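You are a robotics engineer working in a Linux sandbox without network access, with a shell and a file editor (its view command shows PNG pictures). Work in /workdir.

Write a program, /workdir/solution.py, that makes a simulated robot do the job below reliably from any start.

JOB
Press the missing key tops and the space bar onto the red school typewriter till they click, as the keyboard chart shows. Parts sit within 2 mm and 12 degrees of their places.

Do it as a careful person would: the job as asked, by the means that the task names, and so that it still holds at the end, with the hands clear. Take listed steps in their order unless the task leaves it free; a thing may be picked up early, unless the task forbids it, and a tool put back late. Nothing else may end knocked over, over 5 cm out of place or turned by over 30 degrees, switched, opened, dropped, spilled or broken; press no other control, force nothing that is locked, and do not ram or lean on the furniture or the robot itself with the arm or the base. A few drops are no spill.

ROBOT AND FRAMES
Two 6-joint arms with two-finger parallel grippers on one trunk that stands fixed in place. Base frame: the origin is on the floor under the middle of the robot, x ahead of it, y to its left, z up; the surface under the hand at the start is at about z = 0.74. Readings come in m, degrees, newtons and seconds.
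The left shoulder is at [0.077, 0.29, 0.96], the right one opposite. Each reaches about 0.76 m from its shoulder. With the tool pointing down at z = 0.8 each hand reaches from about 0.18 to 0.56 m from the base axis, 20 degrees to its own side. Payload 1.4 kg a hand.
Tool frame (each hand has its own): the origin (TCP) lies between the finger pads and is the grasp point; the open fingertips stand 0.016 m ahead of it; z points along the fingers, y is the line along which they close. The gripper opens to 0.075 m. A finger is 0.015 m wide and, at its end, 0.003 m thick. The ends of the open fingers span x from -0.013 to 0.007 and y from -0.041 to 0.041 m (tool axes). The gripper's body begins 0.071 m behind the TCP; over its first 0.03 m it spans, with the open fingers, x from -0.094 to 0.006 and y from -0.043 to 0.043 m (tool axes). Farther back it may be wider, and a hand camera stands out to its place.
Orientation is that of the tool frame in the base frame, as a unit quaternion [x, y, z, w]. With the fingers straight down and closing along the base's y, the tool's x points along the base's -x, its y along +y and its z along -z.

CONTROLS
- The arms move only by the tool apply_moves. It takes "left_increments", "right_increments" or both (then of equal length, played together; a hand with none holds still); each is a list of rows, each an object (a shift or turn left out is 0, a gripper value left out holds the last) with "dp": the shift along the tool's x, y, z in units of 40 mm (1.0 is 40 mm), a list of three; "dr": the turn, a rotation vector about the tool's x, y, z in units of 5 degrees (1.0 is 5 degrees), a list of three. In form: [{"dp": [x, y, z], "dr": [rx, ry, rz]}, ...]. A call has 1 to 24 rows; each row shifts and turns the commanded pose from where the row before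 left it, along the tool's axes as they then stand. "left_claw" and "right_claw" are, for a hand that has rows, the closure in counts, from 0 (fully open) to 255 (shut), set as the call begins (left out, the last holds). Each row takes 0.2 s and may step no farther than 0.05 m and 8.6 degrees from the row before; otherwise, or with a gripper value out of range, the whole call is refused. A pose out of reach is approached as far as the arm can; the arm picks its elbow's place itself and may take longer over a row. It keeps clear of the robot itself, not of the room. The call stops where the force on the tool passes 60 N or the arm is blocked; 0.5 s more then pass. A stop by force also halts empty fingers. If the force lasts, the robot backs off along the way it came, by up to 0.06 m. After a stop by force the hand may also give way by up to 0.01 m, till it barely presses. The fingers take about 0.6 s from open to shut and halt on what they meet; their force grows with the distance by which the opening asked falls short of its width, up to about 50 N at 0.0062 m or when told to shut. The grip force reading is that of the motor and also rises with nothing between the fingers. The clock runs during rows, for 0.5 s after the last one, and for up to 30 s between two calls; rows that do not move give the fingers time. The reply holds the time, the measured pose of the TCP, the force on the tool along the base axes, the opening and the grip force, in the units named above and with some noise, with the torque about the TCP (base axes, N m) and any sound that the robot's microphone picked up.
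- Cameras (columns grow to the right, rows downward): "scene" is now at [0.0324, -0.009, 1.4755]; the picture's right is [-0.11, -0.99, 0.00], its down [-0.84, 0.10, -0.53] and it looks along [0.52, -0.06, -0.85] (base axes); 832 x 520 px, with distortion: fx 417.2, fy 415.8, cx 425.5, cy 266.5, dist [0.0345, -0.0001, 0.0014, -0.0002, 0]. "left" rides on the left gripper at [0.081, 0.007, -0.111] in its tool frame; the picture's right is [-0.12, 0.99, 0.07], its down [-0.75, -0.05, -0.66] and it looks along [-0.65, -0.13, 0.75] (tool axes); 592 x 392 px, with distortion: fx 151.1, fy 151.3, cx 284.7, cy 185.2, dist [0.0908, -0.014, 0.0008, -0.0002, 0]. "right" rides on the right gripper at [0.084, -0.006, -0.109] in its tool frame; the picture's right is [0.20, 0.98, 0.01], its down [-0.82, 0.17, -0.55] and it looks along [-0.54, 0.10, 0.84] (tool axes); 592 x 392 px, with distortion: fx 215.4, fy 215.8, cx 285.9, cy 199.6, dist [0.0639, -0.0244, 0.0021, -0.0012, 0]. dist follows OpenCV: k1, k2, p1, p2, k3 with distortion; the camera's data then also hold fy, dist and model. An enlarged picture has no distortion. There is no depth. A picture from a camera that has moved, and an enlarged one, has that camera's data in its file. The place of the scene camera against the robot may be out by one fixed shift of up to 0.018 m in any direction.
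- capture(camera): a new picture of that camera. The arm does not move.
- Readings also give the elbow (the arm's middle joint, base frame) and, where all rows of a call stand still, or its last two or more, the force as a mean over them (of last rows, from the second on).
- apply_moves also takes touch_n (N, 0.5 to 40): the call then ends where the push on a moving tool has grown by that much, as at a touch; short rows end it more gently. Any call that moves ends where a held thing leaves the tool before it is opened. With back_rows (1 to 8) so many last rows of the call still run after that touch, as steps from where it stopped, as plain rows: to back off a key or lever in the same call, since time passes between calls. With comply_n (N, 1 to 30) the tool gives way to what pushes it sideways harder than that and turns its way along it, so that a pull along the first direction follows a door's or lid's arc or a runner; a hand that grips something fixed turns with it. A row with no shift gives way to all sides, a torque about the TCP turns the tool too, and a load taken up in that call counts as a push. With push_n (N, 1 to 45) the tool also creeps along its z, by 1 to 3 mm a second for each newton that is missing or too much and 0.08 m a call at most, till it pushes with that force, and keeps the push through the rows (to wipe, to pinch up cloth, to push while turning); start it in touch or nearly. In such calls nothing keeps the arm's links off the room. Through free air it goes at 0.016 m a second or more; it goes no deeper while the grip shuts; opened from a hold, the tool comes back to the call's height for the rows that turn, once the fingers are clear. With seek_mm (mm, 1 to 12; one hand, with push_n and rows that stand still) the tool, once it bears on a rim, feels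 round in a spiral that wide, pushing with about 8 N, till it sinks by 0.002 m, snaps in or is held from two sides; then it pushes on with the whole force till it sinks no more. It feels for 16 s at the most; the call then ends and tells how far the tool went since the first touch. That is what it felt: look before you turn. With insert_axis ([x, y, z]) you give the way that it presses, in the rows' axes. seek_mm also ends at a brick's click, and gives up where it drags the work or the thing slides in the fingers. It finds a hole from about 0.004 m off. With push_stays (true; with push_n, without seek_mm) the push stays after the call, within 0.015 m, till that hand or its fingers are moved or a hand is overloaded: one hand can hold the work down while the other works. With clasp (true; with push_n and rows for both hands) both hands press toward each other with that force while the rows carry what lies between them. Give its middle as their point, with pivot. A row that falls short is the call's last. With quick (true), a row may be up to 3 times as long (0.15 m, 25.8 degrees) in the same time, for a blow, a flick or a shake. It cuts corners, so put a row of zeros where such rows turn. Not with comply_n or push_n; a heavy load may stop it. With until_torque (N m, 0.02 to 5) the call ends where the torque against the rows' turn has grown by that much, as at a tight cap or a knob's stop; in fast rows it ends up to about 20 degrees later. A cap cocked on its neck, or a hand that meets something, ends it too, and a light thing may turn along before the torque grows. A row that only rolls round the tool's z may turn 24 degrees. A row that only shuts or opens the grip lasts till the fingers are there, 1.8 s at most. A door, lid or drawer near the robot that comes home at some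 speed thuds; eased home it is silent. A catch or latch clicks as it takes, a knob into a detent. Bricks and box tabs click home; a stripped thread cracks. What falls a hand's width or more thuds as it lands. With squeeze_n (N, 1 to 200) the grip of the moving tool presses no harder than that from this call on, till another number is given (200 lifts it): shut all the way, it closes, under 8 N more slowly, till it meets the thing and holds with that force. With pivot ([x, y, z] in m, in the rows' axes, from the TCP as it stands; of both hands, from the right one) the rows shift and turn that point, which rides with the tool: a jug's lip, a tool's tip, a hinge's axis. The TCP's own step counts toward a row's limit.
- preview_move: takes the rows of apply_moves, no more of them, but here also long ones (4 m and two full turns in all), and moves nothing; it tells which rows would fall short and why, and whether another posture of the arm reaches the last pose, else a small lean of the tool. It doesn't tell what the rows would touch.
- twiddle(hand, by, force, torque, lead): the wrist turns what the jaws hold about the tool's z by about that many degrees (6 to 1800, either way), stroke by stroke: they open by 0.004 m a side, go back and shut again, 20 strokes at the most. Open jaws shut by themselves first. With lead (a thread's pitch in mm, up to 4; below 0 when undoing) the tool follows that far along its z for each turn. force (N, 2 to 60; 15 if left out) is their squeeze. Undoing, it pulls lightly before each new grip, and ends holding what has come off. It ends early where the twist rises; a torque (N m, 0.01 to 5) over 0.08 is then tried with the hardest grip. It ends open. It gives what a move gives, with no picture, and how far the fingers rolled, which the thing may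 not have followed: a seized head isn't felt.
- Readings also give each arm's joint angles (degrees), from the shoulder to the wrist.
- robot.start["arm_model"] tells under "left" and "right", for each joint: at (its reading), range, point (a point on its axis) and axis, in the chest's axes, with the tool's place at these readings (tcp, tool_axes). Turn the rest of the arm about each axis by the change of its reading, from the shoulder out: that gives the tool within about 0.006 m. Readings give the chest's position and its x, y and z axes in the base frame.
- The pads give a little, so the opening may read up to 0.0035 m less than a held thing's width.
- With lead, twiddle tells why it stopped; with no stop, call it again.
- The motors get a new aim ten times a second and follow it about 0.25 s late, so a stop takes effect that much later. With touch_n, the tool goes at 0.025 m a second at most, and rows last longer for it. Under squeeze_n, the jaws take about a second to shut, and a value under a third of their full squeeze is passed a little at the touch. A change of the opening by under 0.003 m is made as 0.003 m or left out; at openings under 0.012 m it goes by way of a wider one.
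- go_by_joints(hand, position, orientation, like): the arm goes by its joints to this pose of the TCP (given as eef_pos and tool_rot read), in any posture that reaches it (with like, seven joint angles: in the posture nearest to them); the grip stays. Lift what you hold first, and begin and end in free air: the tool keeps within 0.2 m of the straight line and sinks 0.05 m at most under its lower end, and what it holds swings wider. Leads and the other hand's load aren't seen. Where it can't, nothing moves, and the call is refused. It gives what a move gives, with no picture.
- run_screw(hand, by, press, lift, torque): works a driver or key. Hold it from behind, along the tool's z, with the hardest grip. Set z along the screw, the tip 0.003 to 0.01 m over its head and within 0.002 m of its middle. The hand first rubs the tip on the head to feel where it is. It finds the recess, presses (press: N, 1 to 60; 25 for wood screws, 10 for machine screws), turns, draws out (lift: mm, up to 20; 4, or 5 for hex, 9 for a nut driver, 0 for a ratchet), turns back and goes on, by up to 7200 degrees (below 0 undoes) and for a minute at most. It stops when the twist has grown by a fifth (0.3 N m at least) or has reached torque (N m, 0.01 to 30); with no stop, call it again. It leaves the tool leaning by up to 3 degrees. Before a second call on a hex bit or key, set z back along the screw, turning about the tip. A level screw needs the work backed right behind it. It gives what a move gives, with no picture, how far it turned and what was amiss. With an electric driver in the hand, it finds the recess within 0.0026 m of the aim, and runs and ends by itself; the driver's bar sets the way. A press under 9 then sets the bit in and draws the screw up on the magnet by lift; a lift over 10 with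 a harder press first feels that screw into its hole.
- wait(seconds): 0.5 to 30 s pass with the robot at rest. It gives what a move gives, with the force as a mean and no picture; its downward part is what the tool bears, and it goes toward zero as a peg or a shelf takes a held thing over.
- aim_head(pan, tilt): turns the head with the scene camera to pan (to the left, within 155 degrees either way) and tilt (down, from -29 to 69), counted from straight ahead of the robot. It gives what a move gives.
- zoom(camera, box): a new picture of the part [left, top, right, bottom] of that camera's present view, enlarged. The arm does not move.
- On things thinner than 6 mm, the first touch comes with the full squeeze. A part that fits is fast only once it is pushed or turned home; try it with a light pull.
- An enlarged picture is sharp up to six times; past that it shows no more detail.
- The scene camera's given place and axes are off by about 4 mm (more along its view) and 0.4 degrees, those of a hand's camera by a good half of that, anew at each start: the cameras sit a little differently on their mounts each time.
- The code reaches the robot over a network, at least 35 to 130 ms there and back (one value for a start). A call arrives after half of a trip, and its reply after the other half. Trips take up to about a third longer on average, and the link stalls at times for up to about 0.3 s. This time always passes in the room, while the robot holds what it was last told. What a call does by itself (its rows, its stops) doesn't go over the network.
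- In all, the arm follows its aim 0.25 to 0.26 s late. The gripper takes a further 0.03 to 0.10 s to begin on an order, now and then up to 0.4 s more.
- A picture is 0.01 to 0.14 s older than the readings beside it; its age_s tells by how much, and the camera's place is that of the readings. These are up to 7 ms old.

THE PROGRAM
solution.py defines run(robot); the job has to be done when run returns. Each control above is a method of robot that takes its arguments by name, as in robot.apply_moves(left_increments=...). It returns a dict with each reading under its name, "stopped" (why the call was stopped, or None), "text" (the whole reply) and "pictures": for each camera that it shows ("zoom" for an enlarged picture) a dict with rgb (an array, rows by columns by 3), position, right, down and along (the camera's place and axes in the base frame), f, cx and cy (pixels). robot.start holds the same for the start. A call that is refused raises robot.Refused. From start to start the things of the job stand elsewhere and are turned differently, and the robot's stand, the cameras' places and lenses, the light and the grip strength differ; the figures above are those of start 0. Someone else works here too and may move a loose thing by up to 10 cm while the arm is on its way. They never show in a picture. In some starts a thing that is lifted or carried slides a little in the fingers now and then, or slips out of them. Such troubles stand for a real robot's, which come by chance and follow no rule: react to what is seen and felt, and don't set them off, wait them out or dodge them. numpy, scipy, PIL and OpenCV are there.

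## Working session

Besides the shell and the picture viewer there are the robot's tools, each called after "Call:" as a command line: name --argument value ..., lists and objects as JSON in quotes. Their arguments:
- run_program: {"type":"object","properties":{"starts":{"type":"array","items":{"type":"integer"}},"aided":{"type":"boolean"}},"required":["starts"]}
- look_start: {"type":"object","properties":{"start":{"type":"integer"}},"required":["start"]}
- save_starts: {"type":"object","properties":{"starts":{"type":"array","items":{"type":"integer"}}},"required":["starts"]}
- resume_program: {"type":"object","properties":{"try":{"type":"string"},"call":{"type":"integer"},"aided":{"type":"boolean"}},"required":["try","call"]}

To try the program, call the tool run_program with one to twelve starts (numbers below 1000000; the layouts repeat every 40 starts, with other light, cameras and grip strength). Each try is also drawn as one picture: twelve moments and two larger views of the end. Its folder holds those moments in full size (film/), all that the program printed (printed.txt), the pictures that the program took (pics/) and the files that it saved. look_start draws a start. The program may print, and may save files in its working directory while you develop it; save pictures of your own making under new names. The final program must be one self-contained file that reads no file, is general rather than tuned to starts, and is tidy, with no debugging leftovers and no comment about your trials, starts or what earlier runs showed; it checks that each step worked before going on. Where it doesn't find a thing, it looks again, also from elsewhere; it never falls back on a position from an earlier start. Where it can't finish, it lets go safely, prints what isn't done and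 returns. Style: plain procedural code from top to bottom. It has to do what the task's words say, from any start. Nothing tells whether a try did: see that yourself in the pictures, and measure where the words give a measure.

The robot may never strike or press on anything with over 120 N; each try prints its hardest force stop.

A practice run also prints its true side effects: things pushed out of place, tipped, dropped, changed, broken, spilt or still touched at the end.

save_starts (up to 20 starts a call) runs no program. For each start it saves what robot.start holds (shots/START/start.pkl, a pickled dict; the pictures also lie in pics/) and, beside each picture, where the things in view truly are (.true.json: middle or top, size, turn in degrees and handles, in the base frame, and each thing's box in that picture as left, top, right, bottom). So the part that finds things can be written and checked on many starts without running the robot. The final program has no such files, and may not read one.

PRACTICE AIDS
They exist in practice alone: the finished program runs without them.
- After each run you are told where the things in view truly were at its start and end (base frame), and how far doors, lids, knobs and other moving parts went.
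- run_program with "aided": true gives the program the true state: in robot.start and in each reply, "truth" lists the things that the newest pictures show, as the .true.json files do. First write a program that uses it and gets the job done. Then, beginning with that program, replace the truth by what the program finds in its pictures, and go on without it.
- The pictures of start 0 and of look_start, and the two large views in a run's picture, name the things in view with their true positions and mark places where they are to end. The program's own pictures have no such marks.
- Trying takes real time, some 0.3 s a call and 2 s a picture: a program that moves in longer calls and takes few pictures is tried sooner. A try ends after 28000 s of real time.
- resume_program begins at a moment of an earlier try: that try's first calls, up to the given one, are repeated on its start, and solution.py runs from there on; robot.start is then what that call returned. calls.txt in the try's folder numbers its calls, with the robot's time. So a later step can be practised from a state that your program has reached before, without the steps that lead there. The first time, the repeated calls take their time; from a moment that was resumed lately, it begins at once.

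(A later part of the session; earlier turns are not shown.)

```bash
cd /workdir && cat dev/p6.py dev/p7.py
```

```text
# ---------------------------------------------------------------- sliding things within reach

def depth_in(room, points):
    (left, right, front, back), x, y = room, points[..., 0], points[..., 1]
    return np.min([x - left, right - x, y - front, back - y], axis=0)


def intrusion(job, poses):
    """How deep the typewriter, at these poses, would be in the room of each rack, the chart and the table's edge."""
    bench = bench_of(job)
    rooms = [(rack.level, FOOTPRINT, (-100, 100, -100, rack.back + 22)) for rack in job.racks]
    rooms += [(bench, CARRIAGE_CORNERS, CHART_ROOM), (bench, FOOTPRINT, (-900, 900, -900, -125))]
    depths = [depth_in(room, carried(inv(frame) @ poses, points)).max(axis=-1) for frame, points, room in rooms]
    return np.maximum(np.stack(depths, axis=-1), 0)


@lru_cache(maxsize=None)
def glides_of(*handle):
    """How the typewriter moves, step by step, if a point of it is drawn in each of many directions."""
    lever = np.subtract(handle, WEIGHT_CENTRE)
    glides = []
    for angle in np.radians(np.arange(0, 360, 15)):
        x, y = 20 * np.cos(angle), 20 * np.sin(angle)
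        yaw = np.degrees((lever[0] * y - lever[1] * x) / (lever @ lever + FEET_RADIUS ** 2))
        step = shift(x, y) @ shift(*handle) @ turn(z=yaw) @ inv(shift(*handle))
        glides.append([np.linalg.matrix_power(step, count) for count in range(11)])
    return np.array(glides)


def strokes_from(job, pose):
    """What one hand can do with the typewriter at a pose: (cost, pose after it, what drag needs)."""
    allowed = intrusion(job, job.keyboard.level)
    for place, width, leans in HANDLES:
        glides = glides_of(*place[:2])
        grips = [shift(*place) @ attitude(180 * (lean > 0), abs(lean)) @ shift(1, 0, -9) for lean in leans]
        holds = [(hand, grip) for hand, grip in product(HANDS, grips)
                 if reach_margin(hand, pose @ grip @ [shift(), shift(z=-75)]).min() > 10]
        if not holds:
            continue
        failures = [sum(hand == tried[0] and np.allclose(grip, tried[1]) for tried in job.keyboard.failed)
                    for hand, grip in holds]
        poses = pose @ glides
        low, raised = (np.array([reach_margin(hand, poses @ grip @ shift(z=back)) for hand, grip in holds])
                       for back in (0, -60))
        rooms = np.minimum(np.minimum.accumulate(low, axis=-1), 8 + raised).clip(max=30)
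        merits = np.where(rooms > 10, rooms / 3 - 25 * np.reshape(failures, (-1, 1, 1)), -np.inf)
        bumps = np.maximum.accumulate(np.maximum(intrusion(job, poses) - allowed, 0).sum(axis=-1), axis=-1)
        for way, count in np.argwhere((rooms.max(axis=0) > 10) & (bumps < 15)):
            if count > 1:
                hand, grip = holds[merits[:, way, count].argmax()]
                cost = 22 + width / 3 + 4 * bumps[way, count] - merits[:, way, count].max() + count / 2
                yield cost, poses[way, count], (hand, grip, width, glides[way, 1:count + 1])


def plan_strokes(job):
    """Search for strokes that are worth their trouble, toward a place between the racks where the keys face the robot."""
    bench, start = bench_of(job), job.keyboard.level
    to_goal = inv(bench @ shift(0, np.clip(540 - norm(bench[:2, 3]), 30, 110)))
    plans, best = [(0, 0, start, [])], (2 * hardship(job, start), [])
    for _ in range(8):
        cells = {}
        for _, spent, pose, strokes in plans:
            for cost, end, stroke in strokes_from(job, pose):
                off = to_goal @ end
                promise = spent + cost + norm(off[:2, 3]) + 4 * abs(yaw_of(off))
                cell = (*np.round(end[:2, 3] / 35), round(yaw_of(end) / 12))
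                if spent + cost < best[0] and promise < cells.get(cell, (np.inf,))[0]:
                    cells[cell] = promise, spent + cost, end, strokes + [stroke]
        plans = sorted(cells.values(), key=lambda plan: plan[0])[:30]
        for _, spent, pose, strokes in plans[:12]:
            if abs(yaw_of(to_goal @ pose)) < 60 and spent < best[0]:
                best = min(best, (spent + 2 * hardship(job, pose), strokes), key=lambda plan: plan[0])
    plan_strokes.info = best[0]  #D
    return best[1]


def sight_knob(job, hand, grip):
    """Correct the typewriter's place by the screw in the end of a roller knob, as that shows from several sides."""
    pose, side = frame_of(job, job.keyboard, hand), np.sign(grip[0, 3])
    face = pose @ shift(*ROLLER) @ turn(y=90 * side) @ shift(z=ROLLER_END)
    sights, screw = [], np.zeros(3)
    for aside, higher in ((-35, 0), (35, 0), (0, 0), (-45, 20), (45, 20), (0, 20)):
        stance = shift(z=higher) @ rigid(face @ shift(*screw) @ inv(face) @ pose @ grip)
        for run_up in (12, 0):
            move(job, hand, stance @ shift(0, aside - run_up, -70), 15)
        view = snap(job, hand, apply(face, screw), 2.5)
        score, offset = spot_screw(view, face)
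        note(job, " knob #%d" % job.shots, score, offset)  #D
        if score > 0.55:
            ray = unit(apply(inv(face), view.eye) - offset)
            sights.append((np.eye(3) - np.outer(ray, ray), offset))
            screw = np.linalg.solve(sum(across for across, _ in sights) + np.eye(3) / 200,
                                    sum(across @ offset for across, offset in sights))
        if len(sights) == 3:
            break
    note(job, " knob off", screw, *[norm(across @ (screw - offset)) for across, offset in sights])  #D
    if len(sights) < 2 or max(norm(across @ (screw - offset)) for across, offset in sights) > 6:
        raise Setback("the knob to slide it by was not seen")
    remember(job.keyboard, hand, face @ shift(*screw) @ inv(face) @ pose)


def take_hold(job, hand, thing, grip, width):
    """Bring the hand along its fingers to a grip, given in the thing's frame, and close it. Tells whether it holds."""
    travel(job, hand, above(job, hand, thing, grip, shift(), -75), width)
    if grip[2, 3] > ROLLER[2] - 20:
        sight_knob(job, hand, grip)
    descend(job, hand, thing, grip, shift(), (-45, -30, -20, -8, 0, 0))
    snap(job, hand, tool_pose(job, hand)[:3, 3], 2)  #D
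    note(job, " at handle", grip[:3, 3], np.degrees(np.arcsin(-grip[2, 0])), deviation(job, hand, thing, grip, shift())[:3, 3], job.now[hand + "_force"], *job.info)  #D
    play(job, hand, [{}] * 8, 0, squeeze_n=6)
    snap(job, hand, tool_pose(job, hand)[:3, 3], 3); note(job, " hold #%d" % job.shots, opening(job, hand), job.now[hand + "_force"])  #D
    return 2 < opening(job, hand) < 0.8 * width


def level_motion(start, end):
    """What a motion of the hand amounts to for a thing that stays on the table."""
    return shift(*end[:2, 3]) @ turn(z=turn_of(end @ inv(start))[2]) @ shift(*-start[:2, 3])


def haul(job, hand, thing, glide):
    """Bring the gripped thing along a glide. The typewriter slides more easily if the hand takes some of its weight.

    The arm is soft, so its aim has to run ahead, and is taken back at the end.
    """
    aim = start = tool_pose(job, hand)
    way = [start] + [thing.level @ step @ inv(thing.level) @ start for step in glide]
    stood = frame_of(job, thing, hand)
    squeeze, rise = (48, 16) if thing is job.keyboard else (15, 0)
    thing.seen = {hand: thing.seen.get(hand, thing.level)}
    play(job, hand, [{}] * 3, 0, squeeze_n=squeeze)
    for _ in range(len(way) + 4):
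        reached = tool_pose(job, hand)
        aim = reached if job.now["stopped"] else aim
        ahead = way[1 + np.argmin([norm((pose - reached)[:3, 3]) for pose in way]):]
        note(job, " haul", len(ahead), (aim - reached)[:3, 3], turn_of(inv(aim) @ reached), opening(job, hand), job.now[hand + "_force"], reached[2, 3] - start[2, 3])  #D
        if opening(job, hand) < 2:
            break
        remember(thing, hand, level_motion(start, reached) @ stood)
        if not ahead or "limit" in str(job.now["stopped"]) or norm((aim - reached)[:3, 3]) > 100:
            break
        force = job.now[hand + "_force"]
        level = np.clip(reached[2, 3] + 0.6 * (force[2] + norm(force[:2]) / 2), start[2, 3], start[2, 3] + rise)
        goal = shift(z=level - ahead[0][2, 3]) @ ahead[0]
        aim = aim @ inv(reached) @ goal
        move(job, hand, goal, 11)
    if not job.now["stopped"]:
        move(job, hand, tool_pose(job, hand) @ inv(aim) @ tool_pose(job, hand))
    if opening(job, hand) > 2:
        move(job, hand, shift(z=start[2, 3] - 1 - tool_pose(job, hand)[2, 3]) @ tool_pose(job, hand), 3)
        remember(thing, hand, level_motion(start, tool_pose(job, hand)) @ stood)


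def keep_in_sight(job, hand, thing):
    """Keys that face away from one hand may show to the other. If not, the hand's own way tells where they went."""
    for looker in sorted(HANDS, key=lambda looker: looker != hand):
        with suppress(Setback):
            overlook(job, looker, thing)
            return
        thing.seen.pop(looker, None)


def drag(job, thing, hand, grip, width, glide):
    """Take a thing with a grip and slide it over the table through the poses of a glide."""
    thing.failed.append((hand, grip))
    keep_in_sight(job, hand, thing)
    make_room(job, hand)
    held = take_hold(job, hand, thing, grip, width)
    before = thing.level
    if held:
        haul(job, hand, thing, glide)
        note(job, " eased", opening(job, hand), job.now[hand + "_force"], job.now[hand + "_wrist_torque"])  #D
    play(job, hand, [{}] * 4, opening(job, hand) + 16)
    move(job, hand, tool_pose(job, hand) @ shift(z=-75), 7)
    keep_in_sight(job, hand, thing)
    note(job, " slid", thing.level[:3, 3], yaw_of(thing.level), *job.info, *[(t["centre"], t["yaw"]) for t in job.truth or [] if "typew" in t["name"]])  #D
    thing.slid = thing.slid + (apply(thing.level, thing.middle) - apply(before, thing.middle)) * [1, 1, 0]
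    if not held or norm(((thing.level - before) @ grip)[:2, 3]) < 10:
        raise Setback("it could not be slid within reach")
    thing.failed.clear()


def moved(thing, change):
    return SimpleNamespace(level=change @ thing.level, seen={hand: change @ pose for hand, pose in thing.seen.items()})


def to_shoulders(rack):
    return sorted(((shoulder_of(hand) - rack.level[:3, 3]) * [1, 1, 0] for hand in HANDS), key=norm)


def plan_push(job, rack):
    """The way outward for a rack whose keys lie so near a shoulder that the hand has no room above them."""
    inward = to_shoulders(rack)[0]
    cramped = norm(inward) < 340 and norm(inward + rack.slid) < 240 and bool(parts_on(job, rack))
    return cramped * (inward - 375 * unit(inward))


def plan_pull(job, room):
    """The shortest pull on its rack that lets the space bar be carried: zero if it needs none, None if none helps."""
    bar = job.parts[0]
    if not any(bar.on is rack for rack in job.racks):
        return np.zeros(3)
    for inward, length in product(to_shoulders(bar.on), (0, 25, 35, 45, 60, 80, 100)):
        way = length * unit(inward)
        if direct_carry(job, bar, (moved(bar.on, shift(*way)), bar.place)).room > room + 5 * (length > 0):
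            return way
    return None


def plan_slide(job):
    """The rack that has to be slid before the work can go on, and its way, or None."""
    slides = [(rack, plan_push(job, rack)) for rack in job.racks] + [(job.parts[0].on, plan_pull(job, 9))]
    return next((slide for slide in slides if np.any(slide[1])), None)


def lead_of(peg, rack, way):
    """How well a peg suits for sliding its rack: the farther ahead of the middle, and the less beside it, the better."""
    ahead = unit(way @ rack.level[:3, :3])
    return np.dot(peg, ahead) / 5 - abs(np.cross(peg, ahead)[2]) / 2


def hardship(job, pose):
    """What makes the work harder with the typewriter at this pose: changes of hands, slants, places out of reach."""
    keyboard = moved(job.keyboard, pose @ inv(job.keyboard.level))
    trial = SimpleNamespace(**{**vars(job), "working": None, "keyboard": keyboard})
    total = 300 * (plan_pull(trial, 9) is None)
    for part in job.parts:
        if part.on is not None and part.on is not job.keyboard:
            source = moved(part.on, shift(*plan_push(job, part.on))), part.place
            carry, press = direct_carry(trial, part, source), plan_press(trial, part)
            total += np.clip((52 - carry.merit) / 2.5, 0, 12) + max(48 - press.merit, 0) / 5 + 300 * (press.room < 12)
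            if carry.room < 10 and part.name in GLYPHS:
                carry = carry_via(trial, part, source, lone_stems(trial, job.parts[-8::3]))
                total += 300 if carry.room < 10 else max(30 - carry.merit, 0)
    return total


def slide_typewriter(job):
    """If the hands cannot work well on the typewriter as it stands, turn it to the robot and draw it near."""
    keep_in_sight(job, max(HANDS, key=lambda hand: HANDS[hand] * job.keyboard.level[1, 3]), job.keyboard)
    if hardship(job, job.keyboard.level) < 100:
        return
    for _ in range(24):
        strokes = plan_strokes(job)
        note(job, "STROKES", job.keyboard.level[:3, 3], yaw_of(job.keyboard.level), [(s[0], len(s[3]), round(yaw_of(s[3][-1]))) for s in strokes], plan_strokes.info, time.process_time())  #D
        if not strokes:
            return
        attempt(job, drag, job.keyboard, *strokes[0])


def slide_rack(job, rack, way):
    """Slide a rack some way over the table, by the bare peg that best leads it."""
    goal = shift(*(way + 3 * unit(way)) @ rack.level[:3, :3])
    pegs = [peg @ shift(z=PEG_TOP) for _, peg in bare_pegs(job, [rack])]
    if not pegs:
        raise Setback("its rack has no bare peg to slide it by")
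    holds = [(quarter, hand, peg, grip_pose(quarter, lean, 7))
             for quarter, hand, peg, lean in product((0, 35, -35), HANDS, pegs, (20, 30, 40, 10))]
    merits = [2 * min(ease(job, hand, rack, peg, grip), ease(job, hand, rack, goal @ peg, grip))
              + lead_of(peg[:3, 3], rack, way) - abs(quarter) / 2 for quarter, hand, peg, grip in holds]
    _, hand, peg, grip = holds[np.argmax(merits)]
    note(job, "RACK", way, hand, peg[:2, 3], _, max(merits))  #D
    drag(job, rack, hand, peg @ grip, 25, line(shift(), goal, 20))


# ---------------------------------------------------------------- getting back a key that fell

def fixtures(job, thing):
    """What stands on a thing, as boxes in its frame: (colour, middle, half size)."""
    tops = [(part.name, part.place[:3, 3], part.size) for part in parts_on(job, thing)]
    if thing is job.keyboard:
        tops += [(name, place[:3, 3], KEY_SIZE if colour_of(name) != IVORY else PART_SIZES["SHIFT"])
                 for name, place in places_in(FITTED_ROWS + PLAIN_ROWS)]
        others = [(part.seat[:3, 3] + (0, 0, PEG_TOP), (3, 6, 12)) for part in job.parts[1:]] + HOUSING
    else:
        tops.append(("label", (0, LABEL_Y, LABEL_Z), (70, 14, 1)))
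        others = [(np.add(peg, (0, 0, PEG_TOP)), (8, 8, 12)) for peg in PEGS]
        others.append(((0, (BOARD_FRONT + thing.back) / 2, BOARD_TOP - 3), (2 * BOARD_SIDE, thing.back - BOARD_FRONT, 5)))
    boxes = [(colour_of(name), top, size) for name, top, size in tops] + [(None, *box) for box in others]
    return [(colour, np.subtract(top, (0, 0, size[2] / 2)), np.divide(size, 2)) for colour, top, size in boxes]


def stray_colour(job, hand, part, view, depth):
    """A picture of where there is a key-sized patch of a key's colour that no other key accounts for."""
    likeness = np.exp(-(norm(chroma(cv2.GaussianBlur(view.rgb, (0, 0), 1)) - part.tint, axis=2)
                        / (0.02 + 0.3 * norm(part.tint))) ** 2)
    for thing in [job.keyboard] + job.racks:
        matrix = view.matrix @ frame_of(job, thing, hand)
        for colour, middle, half in fixtures(job, thing):
            if colour == colour_of(part.name) and apply(matrix, middle + CUBE * half)[:, 2].min() > 30:
                cv2.fillConvexPoly(likeness, cv2.convexHull(np.int32(project(matrix, middle + CUBE * (half + 1)))), 0)
    near, around = (cv2.GaussianBlur(likeness, (0, 0), spread * view.focal / depth) for spread in (3.5, 10))
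    return np.maximum(near - around, 0)


def seek(job, hand, part, aim, distance, extent):
    """Look for a key from three sides, round the point aim. Returns the nearest thing, and the key's middle in its frame."""
    things = sorted([job.keyboard] + job.racks, key=lambda thing: norm(apply(thing.level, thing.middle) - aim))
    thing, seen = things[0], []
    aim = apply(inv(frame_of(job, thing, hand)), aim)
    bearing = bearing_of(apply(thing.level, aim) - shoulder_of(hand)) - yaw_of(thing.level)
    for swing in (-35, 0, 35):
        stances = attitude(bearing + swing, np.arange(0, 60, 5)) @ shift(0, 0, -distance)
        stance = stances[np.minimum(ease(job, hand, thing, shift(*aim), stances, 0), 20).argmax()]
        travel(job, hand, above(job, hand, thing, shift(*aim), stance, 0), width=0)
        for other in things[:2]:
            look(job, hand, other, zoom=0.75)
        pose = frame_of(job, thing, hand)
        view = snap(job, hand, apply(pose, aim), 190 / (extent + 30))
        seen.append((view.matrix @ pose, stray_colour(job, hand, part, view, apply(view.matrix @ pose, aim)[2])))
    floor = 0 if thing is job.keyboard else BOARD_BOTTOM
    for span, step in ((extent, 3), (4, 0.5)):
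        offsets = np.arange(-span, span + step, step)
        heights = [z for z in aim[2] + offsets if floor + 2 < z < floor + 120]
        points = np.stack(np.meshgrid(aim[0] + offsets, aim[1] + offsets, heights), axis=-1).reshape(len(offsets), -1, 3)
        scores = np.cbrt(np.prod([cv2.remap(layer, np.float32(project(matrix, points)), None, cv2.INTER_LINEAR) + 0.01
                                  for matrix, layer in seen], axis=0))
        on_typewriter = depth_in((-130, 145, -146, 140), apply(inv(job.keyboard.level) @ thing.level, points)) > 0
        on_chart = depth_in(CHART_ROOM, apply(inv(bench_of(job)) @ thing.level, points)) > 0
        scores *= on_typewriter | (points[..., 2] < floor + 28) & ~on_chart
        aim = points.reshape(-1, 3)[scores.argmax()]
    note(job, " seek #%d" % job.shots, scores.max().item(), aim, apply(thing.level @ scaled(job.size), aim), *[(t["centre"], t["yaw"], t["tilt"]) for t in job.truth or [] if " %s key" % part.name.lower() in " " + t["name"]])  #D
    if scores.max() < 0.15:
        raise Setback("it fell and was not found")
    if scores.max() > 0.36:
        part.place, part.searches = frame_of(job, thing, hand) @ shift(*aim), 0
    return thing, aim


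def freedom(job, hand, part, thing, middle, grips):
    """How well each grip suits a loose key: by the arm's reach, by what stands round the key, and by what has failed."""
    fingers = carried(grips, FINGER_POINTS) + middle
    gaps = np.min([(abs(fingers - centre) - half).max(axis=2) for _, centre, half in fixtures(job, thing)], axis=(0, 2))
    room = ease(job, hand, thing, shift(*middle), grips)
    return room + 19 * np.minimum(room, 8) + 8 * np.minimum(gaps, 4) + 20 * np.minimum(gaps, 1) - 2 * distrust(part, hand, grips)


def freest_pinch(job, hand, part, thing, middle):
    """The best way to pinch a key however it lies."""
    grips = np.array([grip_pose(quarter, lean, 3.5, -5) for quarter in range(0, 360, 15) for lean in range(5, 46, 10)])
    return grips[np.argmax(freedom(job, hand, part, thing, middle, grips) + 20 * grips[:, 2, 0])]


def pinch(job, hand, part, thing, middle, grip):
    travel(job, hand, above(job, hand, thing, shift(*middle), grip, 30), 20)
    descend(job, hand, thing, shift(*middle), grip, (20, 12, 4, 0))
    play(job, hand, [{}] * 6, 0, squeeze_n=6)
    snap(job, hand, tool_pose(job, hand)[:3, 3], 4); note(job, " pinched #%d" % job.shots, opening(job, hand), deviation(job, hand, thing, shift(*middle), grip)[:3, 3], job.now[hand + "_force"])  #D
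    if not 8 < opening(job, hand) < 19:
        part.failed.append((hand, grip))
        play(job, hand, [{}] * 4, 20)
        raise Setback("it fell and could not be picked up")
    part.on = hand
    lift(job, hand, thing, 30, 5, width=0, squeeze_n=12)


def lay_down(job, hand, part, rack, middle, grip):
    approach(job, hand, rack, shift(*middle), grip, 35)
    descend(job, hand, rack, shift(*middle), grip, (15, 4, 0))
    part.on, part.place = None, frame_of(job, rack, hand) @ shift(*middle)
    play(job, hand, [{}] * 4, opening(job, hand) + 7)
    lift(job, hand, rack, 30, 4)


def find_lie(job, hand, part, rack, middle):
    """The pose of a key that lies on a rack's board, from its letter and its socket as they show from three sides."""
    bearing = bearing_of(apply(rack.level, middle) - shoulder_of(hand)) - yaw_of(rack.level)
    sights = []
    for swing in (-55, 0, 55):
        stances = attitude(bearing + swing * np.array([1, 1, 0.6, 0.3]), (22, 35, 35, 40)) @ shift(0, 0, -50)
        stance = stances[np.minimum(ease(job, hand, rack, shift(*middle), stances, 0), 15).argmax()]
        travel(job, hand, above(job, hand, rack, shift(*middle), stance, 0), width=0)
        look(job, hand, rack, middle)
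        sights.append((snap(job, hand, apply(frame_of(job, rack, hand), middle), 6), frame_of(job, rack, hand)))
    faces = [(part.name, shift(z=5)), ("socket", turn(y=180) @ shift(z=5))]
    rests = [turn(x=angle) for angle in (0, 90, 180, -90)] + [turn(y=angle) for angle in (90, -90)]
    lies = [shift(*middle[:2], BOARD_TOP + abs(rest[2, :3]) @ part.size / 2) @ turn(z=yaw) @ rest
            for rest in rests for yaw in range(0, 360, 10)]
    for radius in (9, 3, 3):
        results = []
        for lie in lies:
            merit, drift = 1e-6, np.zeros(3)
            for (view, pose), (glyph, face) in product(sights, faces):
                ray = unit(apply(inv(pose @ lie @ face), view.eye))
                if ray[2] > 0.3:
                    score, offset = match_glyph(view, pose @ lie @ face, glyph, radius)
                    offset, ray = np.array([offset, ray]) @ (lie @ face)[:3, :3].T
                    weight = max(score - 0.6, 0) ** 3
                    merit, drift = merit + weight, drift + weight * (offset - ray * offset[2] / ray[2])
            results.append((merit, shift(*drift / merit) @ lie))
        merit, best = max(results, key=lambda result: result[0])
        lies = [best @ turn(*yaw * best[2, :3]) for yaw in range(-12, 13, 2)]
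    note(job, " lie #%d" % job.shots, np.cbrt(merit) + 0.6, best[:3, 3] - middle, best[:3, 2], yaw_of(rack.level @ best), *[(t["yaw"], t["tilt"]) for t in job.truth or [] if " %s key" % part.name.lower() in " " + t["name"]])  #D
    if merit < 0.15 ** 3:
        raise Setback("it fell, and how it lies could not be made out")
    return best


def plan_tipping(job, hand, part, rack, lie, cell):
    """How to take a lying key, and how to put it down in a cell, so that it lands aright or is next easiest to right."""
    edge = lie[:3, abs(lie[2, :3]).argmin()]
    takes, puts = (attitude(*np.meshgrid(headings, (-26, -18, 0, 20, 36, 44))).reshape(-1, 4, 4) @ shift(-2.5, 0, -14)
                   for headings in (bearing_of(edge) + np.arange(0, 360, 90), np.arange(0, 360, 15)))
    free = np.add.outer(freedom(job, hand, part, rack, lie[:3, 3], takes), freedom(job, hand, part, rack, cell, puts))
    lies = puts @ inv(takes)[:, None] @ lie
    tilt = np.degrees(np.arccos(lies[..., 2, 2].clip(-1, 1)))
    away = unit(cell - apply(inv(rack.level), shoulder_of(hand)))
    cost = np.where(tilt < 35, 1.5 * tilt + abs(bearing_of(lies[..., :3, 0])) / 2,
                    200 + abs(tilt - 90) + 40 * lies[..., :3, 2] @ (away + 0.7 * lie[:3, 2]))
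    take, put = np.unravel_index((cost - free / 2).argmin(), cost.shape)
    note(job, " tip", tilt[take, put], bearing_of(lies[take, put, :3, 0]), free[take, put], *[(round(yaw_of(g)), round(np.degrees(np.arcsin(-g[2, 0])))) for g in (takes[take], puts[put])])  #D
    return takes[take], puts[put]


def recover(job, part):
    """Bring a key that fell, or sits askew in the fingers, to a rack's board, and tip it there till it is upright."""
    note(job, "FETCH", part.name, part.place[:3, 3])  #D
    hand = part.on or max(HANDS, key=lambda hand: 120 * (hand == part.hand) - norm(part.place[:3, 3] - shoulder_of(hand)))
    make_room(job, hand)
    if part.on is None:
        part.searches += 1
        astray = apply(turn(z=100 * part.searches), (110 * (part.searches % 5 != 1), 0, 0))
        thing, middle = seek(job, hand, part, np.append(part.place[:2, 3], 760) + astray, 170, 130)
        thing, middle = seek(job, hand, part, apply(frame_of(job, thing, hand), middle), 75, 24)
        pinch(job, hand, part, thing, middle, freest_pinch(job, hand, part, thing, middle))
    cells = [(rack, np.array([x, y, BOARD_TOP + 7.5])) for rack in job.racks for x in (-23.8, 23.8) for y in (-20.8, 20.8)]
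    rack, cell = max(cells, key=lambda cell: -abs(norm(apply(cell[0].level, cell[1]) - shoulder_of(hand)) - 380) / 2
                     - 25 * sum(norm(other.place[:2, 3] - cell[1][:2]) < 40 for other in parts_on(job, cell[0])))
    lay_down(job, hand, part, rack, cell, freest_pinch(job, hand, part, rack, cell))
    for leeway in [20] * 5 + [180] * 4:
        lie = find_lie(job, hand, part, rack, cell)
        if lie[2, 2] > 0.9 and abs(yaw_of(lie)) <= leeway:
            part.on, part.place, part.failed = rack, lie @ shift(z=5), []
            return
        take, put = plan_tipping(job, hand, part, rack, lie, cell)
        pinch(job, hand, part, rack, lie[:3, 3], take)
        lay_down(job, hand, part, rack, cell, put)
    raise Setback("it fell and could not be set upright")
```

```bash
cd /workdir && cat dev/lg.sh; dev/lg.sh 046_start0 190 215 200; echo; dev/lg.sh 046_start2 410 440 200; echo; dev/lg.sh 046_start151 500 525 200
```

```text
#!/bin/bash
awk -v a=$2 -v b=$3 '$1+0>=a && $1+0<=b' /workdir/runs/$1/log.txt | sed -E "s/ +/ /g; s/\[ /[/g; s/ \]/]/g; s/'stopped': //; s/stopped in row [0-9]+ \([a-z]+ hand\)://; s/the (left|right) tool went since the first touch/went/" | cut -c1-${4:-150}
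 190.7 align 8.5 [0.59 -0.31 0.19] [0.2 0.2 -0.09] #79 (15, 15, 0, 0, 0.08) [0.3, 0.1, 0.0] m1 a1
 190.7 held #80 14.0 9.2 0.76 [-0.05 -0.01 0.]
 192.3 lower 0 [0.04 0.21 0.61] [-0.23 0.02 0.] [2.4, 1.7, 0.1] #81 (14, 14, 0, 0, 0.08) [-0.1, 0.3, 0.9]
 193.9 released [-1.1, -0.2, 0.2] 19.3
 195.7 lifted 19.3
 198.2 PART B right 35.0 90.0 10.0 [-7.52 -86.35] 8.66
 202.7 approach 35 #82 (8, 9, 0, 0, 0.19) [-0.8, -2.2, 0.2]
 202.7 inspect #82 0.86 [0.05 0.14 0.] -0.09
 204.4 LOST #83 (4, 6, 0, 0, 0.25) None
 204.4 SETBACK lost from sight
 206.8 PART N left 35.0 0.0 28.0 [-18.52 -105.05] 8.88
 214.6 approach 35 #84 (6, 6, 52, 52, 0.06) [-7.5, -1.5, 0.2]
 214.6 inspect #84 0.97 [-0.14 0.2 0.] 0.17

 411.0 lower 0 [-0.4 -0.2 2.65] [0.22 -0.12 -0.07] [-0.2, 0.3, 1.0] #175 (8, 8, 0, 0, 0.19) [0.4, -0.6, 0.1]
 412.7 released [-0.7, 1.2, 0.5] 16.6
 414.4 lifted 16.6
 416.4 PART X right 17.84 90.0 35.0 [0. 41.69] 13.34
 426.5 approach 35 #176 (11, 11, 0, 0, 0.15) [-2.9, 4.5, -1.1]
 426.5 inspect #176 0.94 [0.23 -0.11 0.] -0.15
 428.2 align 16 [-3.88 -1.03 -1.54] [0.09 -0.05 0.33] #177 (13, 13, 0, 0, 0.11) [3.0, 0.3, 1.2] m1 a0
 429.7 align 16 [-0. -0.67 -0.35] [-0.31 -0.12 -0.23] #178 (12, 12, 0, 0, 0.12) [0.7, -0.3, -1.1] m1 a1
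 431.4 align 0.5 [-1.67 -0.59 2.86] [-0.34 0.43 0.04] #179 (12, 12, 0, 0, 0.11) [0.3, -0.8, 0.0] m1 a0
 432.9 align 0.5 [-1.32 -0.68 2.08] [0.08 0.43 -0.09] #180 (12, 12, 0, 0, 0.1) [0.4, -0.3, -0.8] m1 a1
 434.4 align 0.5 [-1.12 -0.61 2.64] [-0.48 0.4 -0.13] #181 (12, 12, 0, 0, 0.11) [-0.8, -0.5, -0.7] m1 a2
 435.8 align 0.5 [-1.01 -0.61 2.31] [-0.09 0.49 -0.09] #182 (12, 12, 0, 0, 0.11) [0.8, 0.2, -0.0] m1 a3
 435.8 blocked [-1.2, -0.9, 9.4]
 435.8 SETBACK the hand could not be brought to its place
 438.1 PART K left 28.87 0.0 28.0 [-43.78 -86.35] 13.85

 501.6 lower 0 [0.3 -0.41 2.69] [0.04 -0.08 0.18] [-2.7, 2.5, 1.4] #222 (9, 11, 0, 0, 0.2) [-1.1, 0.4, -0.0]
 503.4 released [1.2, -0.6, -0.7] 15.8
 505.2 lifted 15.8
 507.0 PART K left 35.0 -90.0 10.0 [47.63 41.69] 15.79
 508.2 approach 35 #223 (15, 16, 0, 0, 0.17) [-0.4, 1.2, 1.8]
 508.2 inspect #223 0.97 [0.01 -0.17 0.] 0.04
 510.0 align 16 [0.97 1.04 1.23] [0.11 -0.15 -0.05] #224 (13, 13, 0, 0, 0.17) [1.4, -1.7, -1.4] m1 a0
 511.5 align 16 [0.78 0.72 1.] [0.12 -0.17 -0.08] #225 (13, 13, 0, 0, 0.16) [-0.7, 0.5, -0.2] m1 a1
 513.2 align 0.5 [-1.75 -0.17 3.22] [0.22 0.21 0.14] #226 (10, 11, 0, 0, 0.2) [0.4, -0.4, -1.0] m1 a0
 514.8 align 0.5 [-1.66 -0.2 3.09] [-0.16 0.53 0.42] #227 (10, 11, 0, 0, 0.2) [0.0, -0.1, -0.9] m1 a1
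 514.8 blocked [-0.3, 0.3, 10.4]
 514.8 SETBACK the hand could not be brought to its place
 517.1 PART C right 34.61 0.0 28.0 [18.46 -105.05] 16.07
 524.2 approach 35 #228 (11, 11, 33, 33, 0.07) [-0.7, -0.7, 1.1]
 524.2 inspect #228 0.96 [0.03 -0.07 0.] -0.06
```

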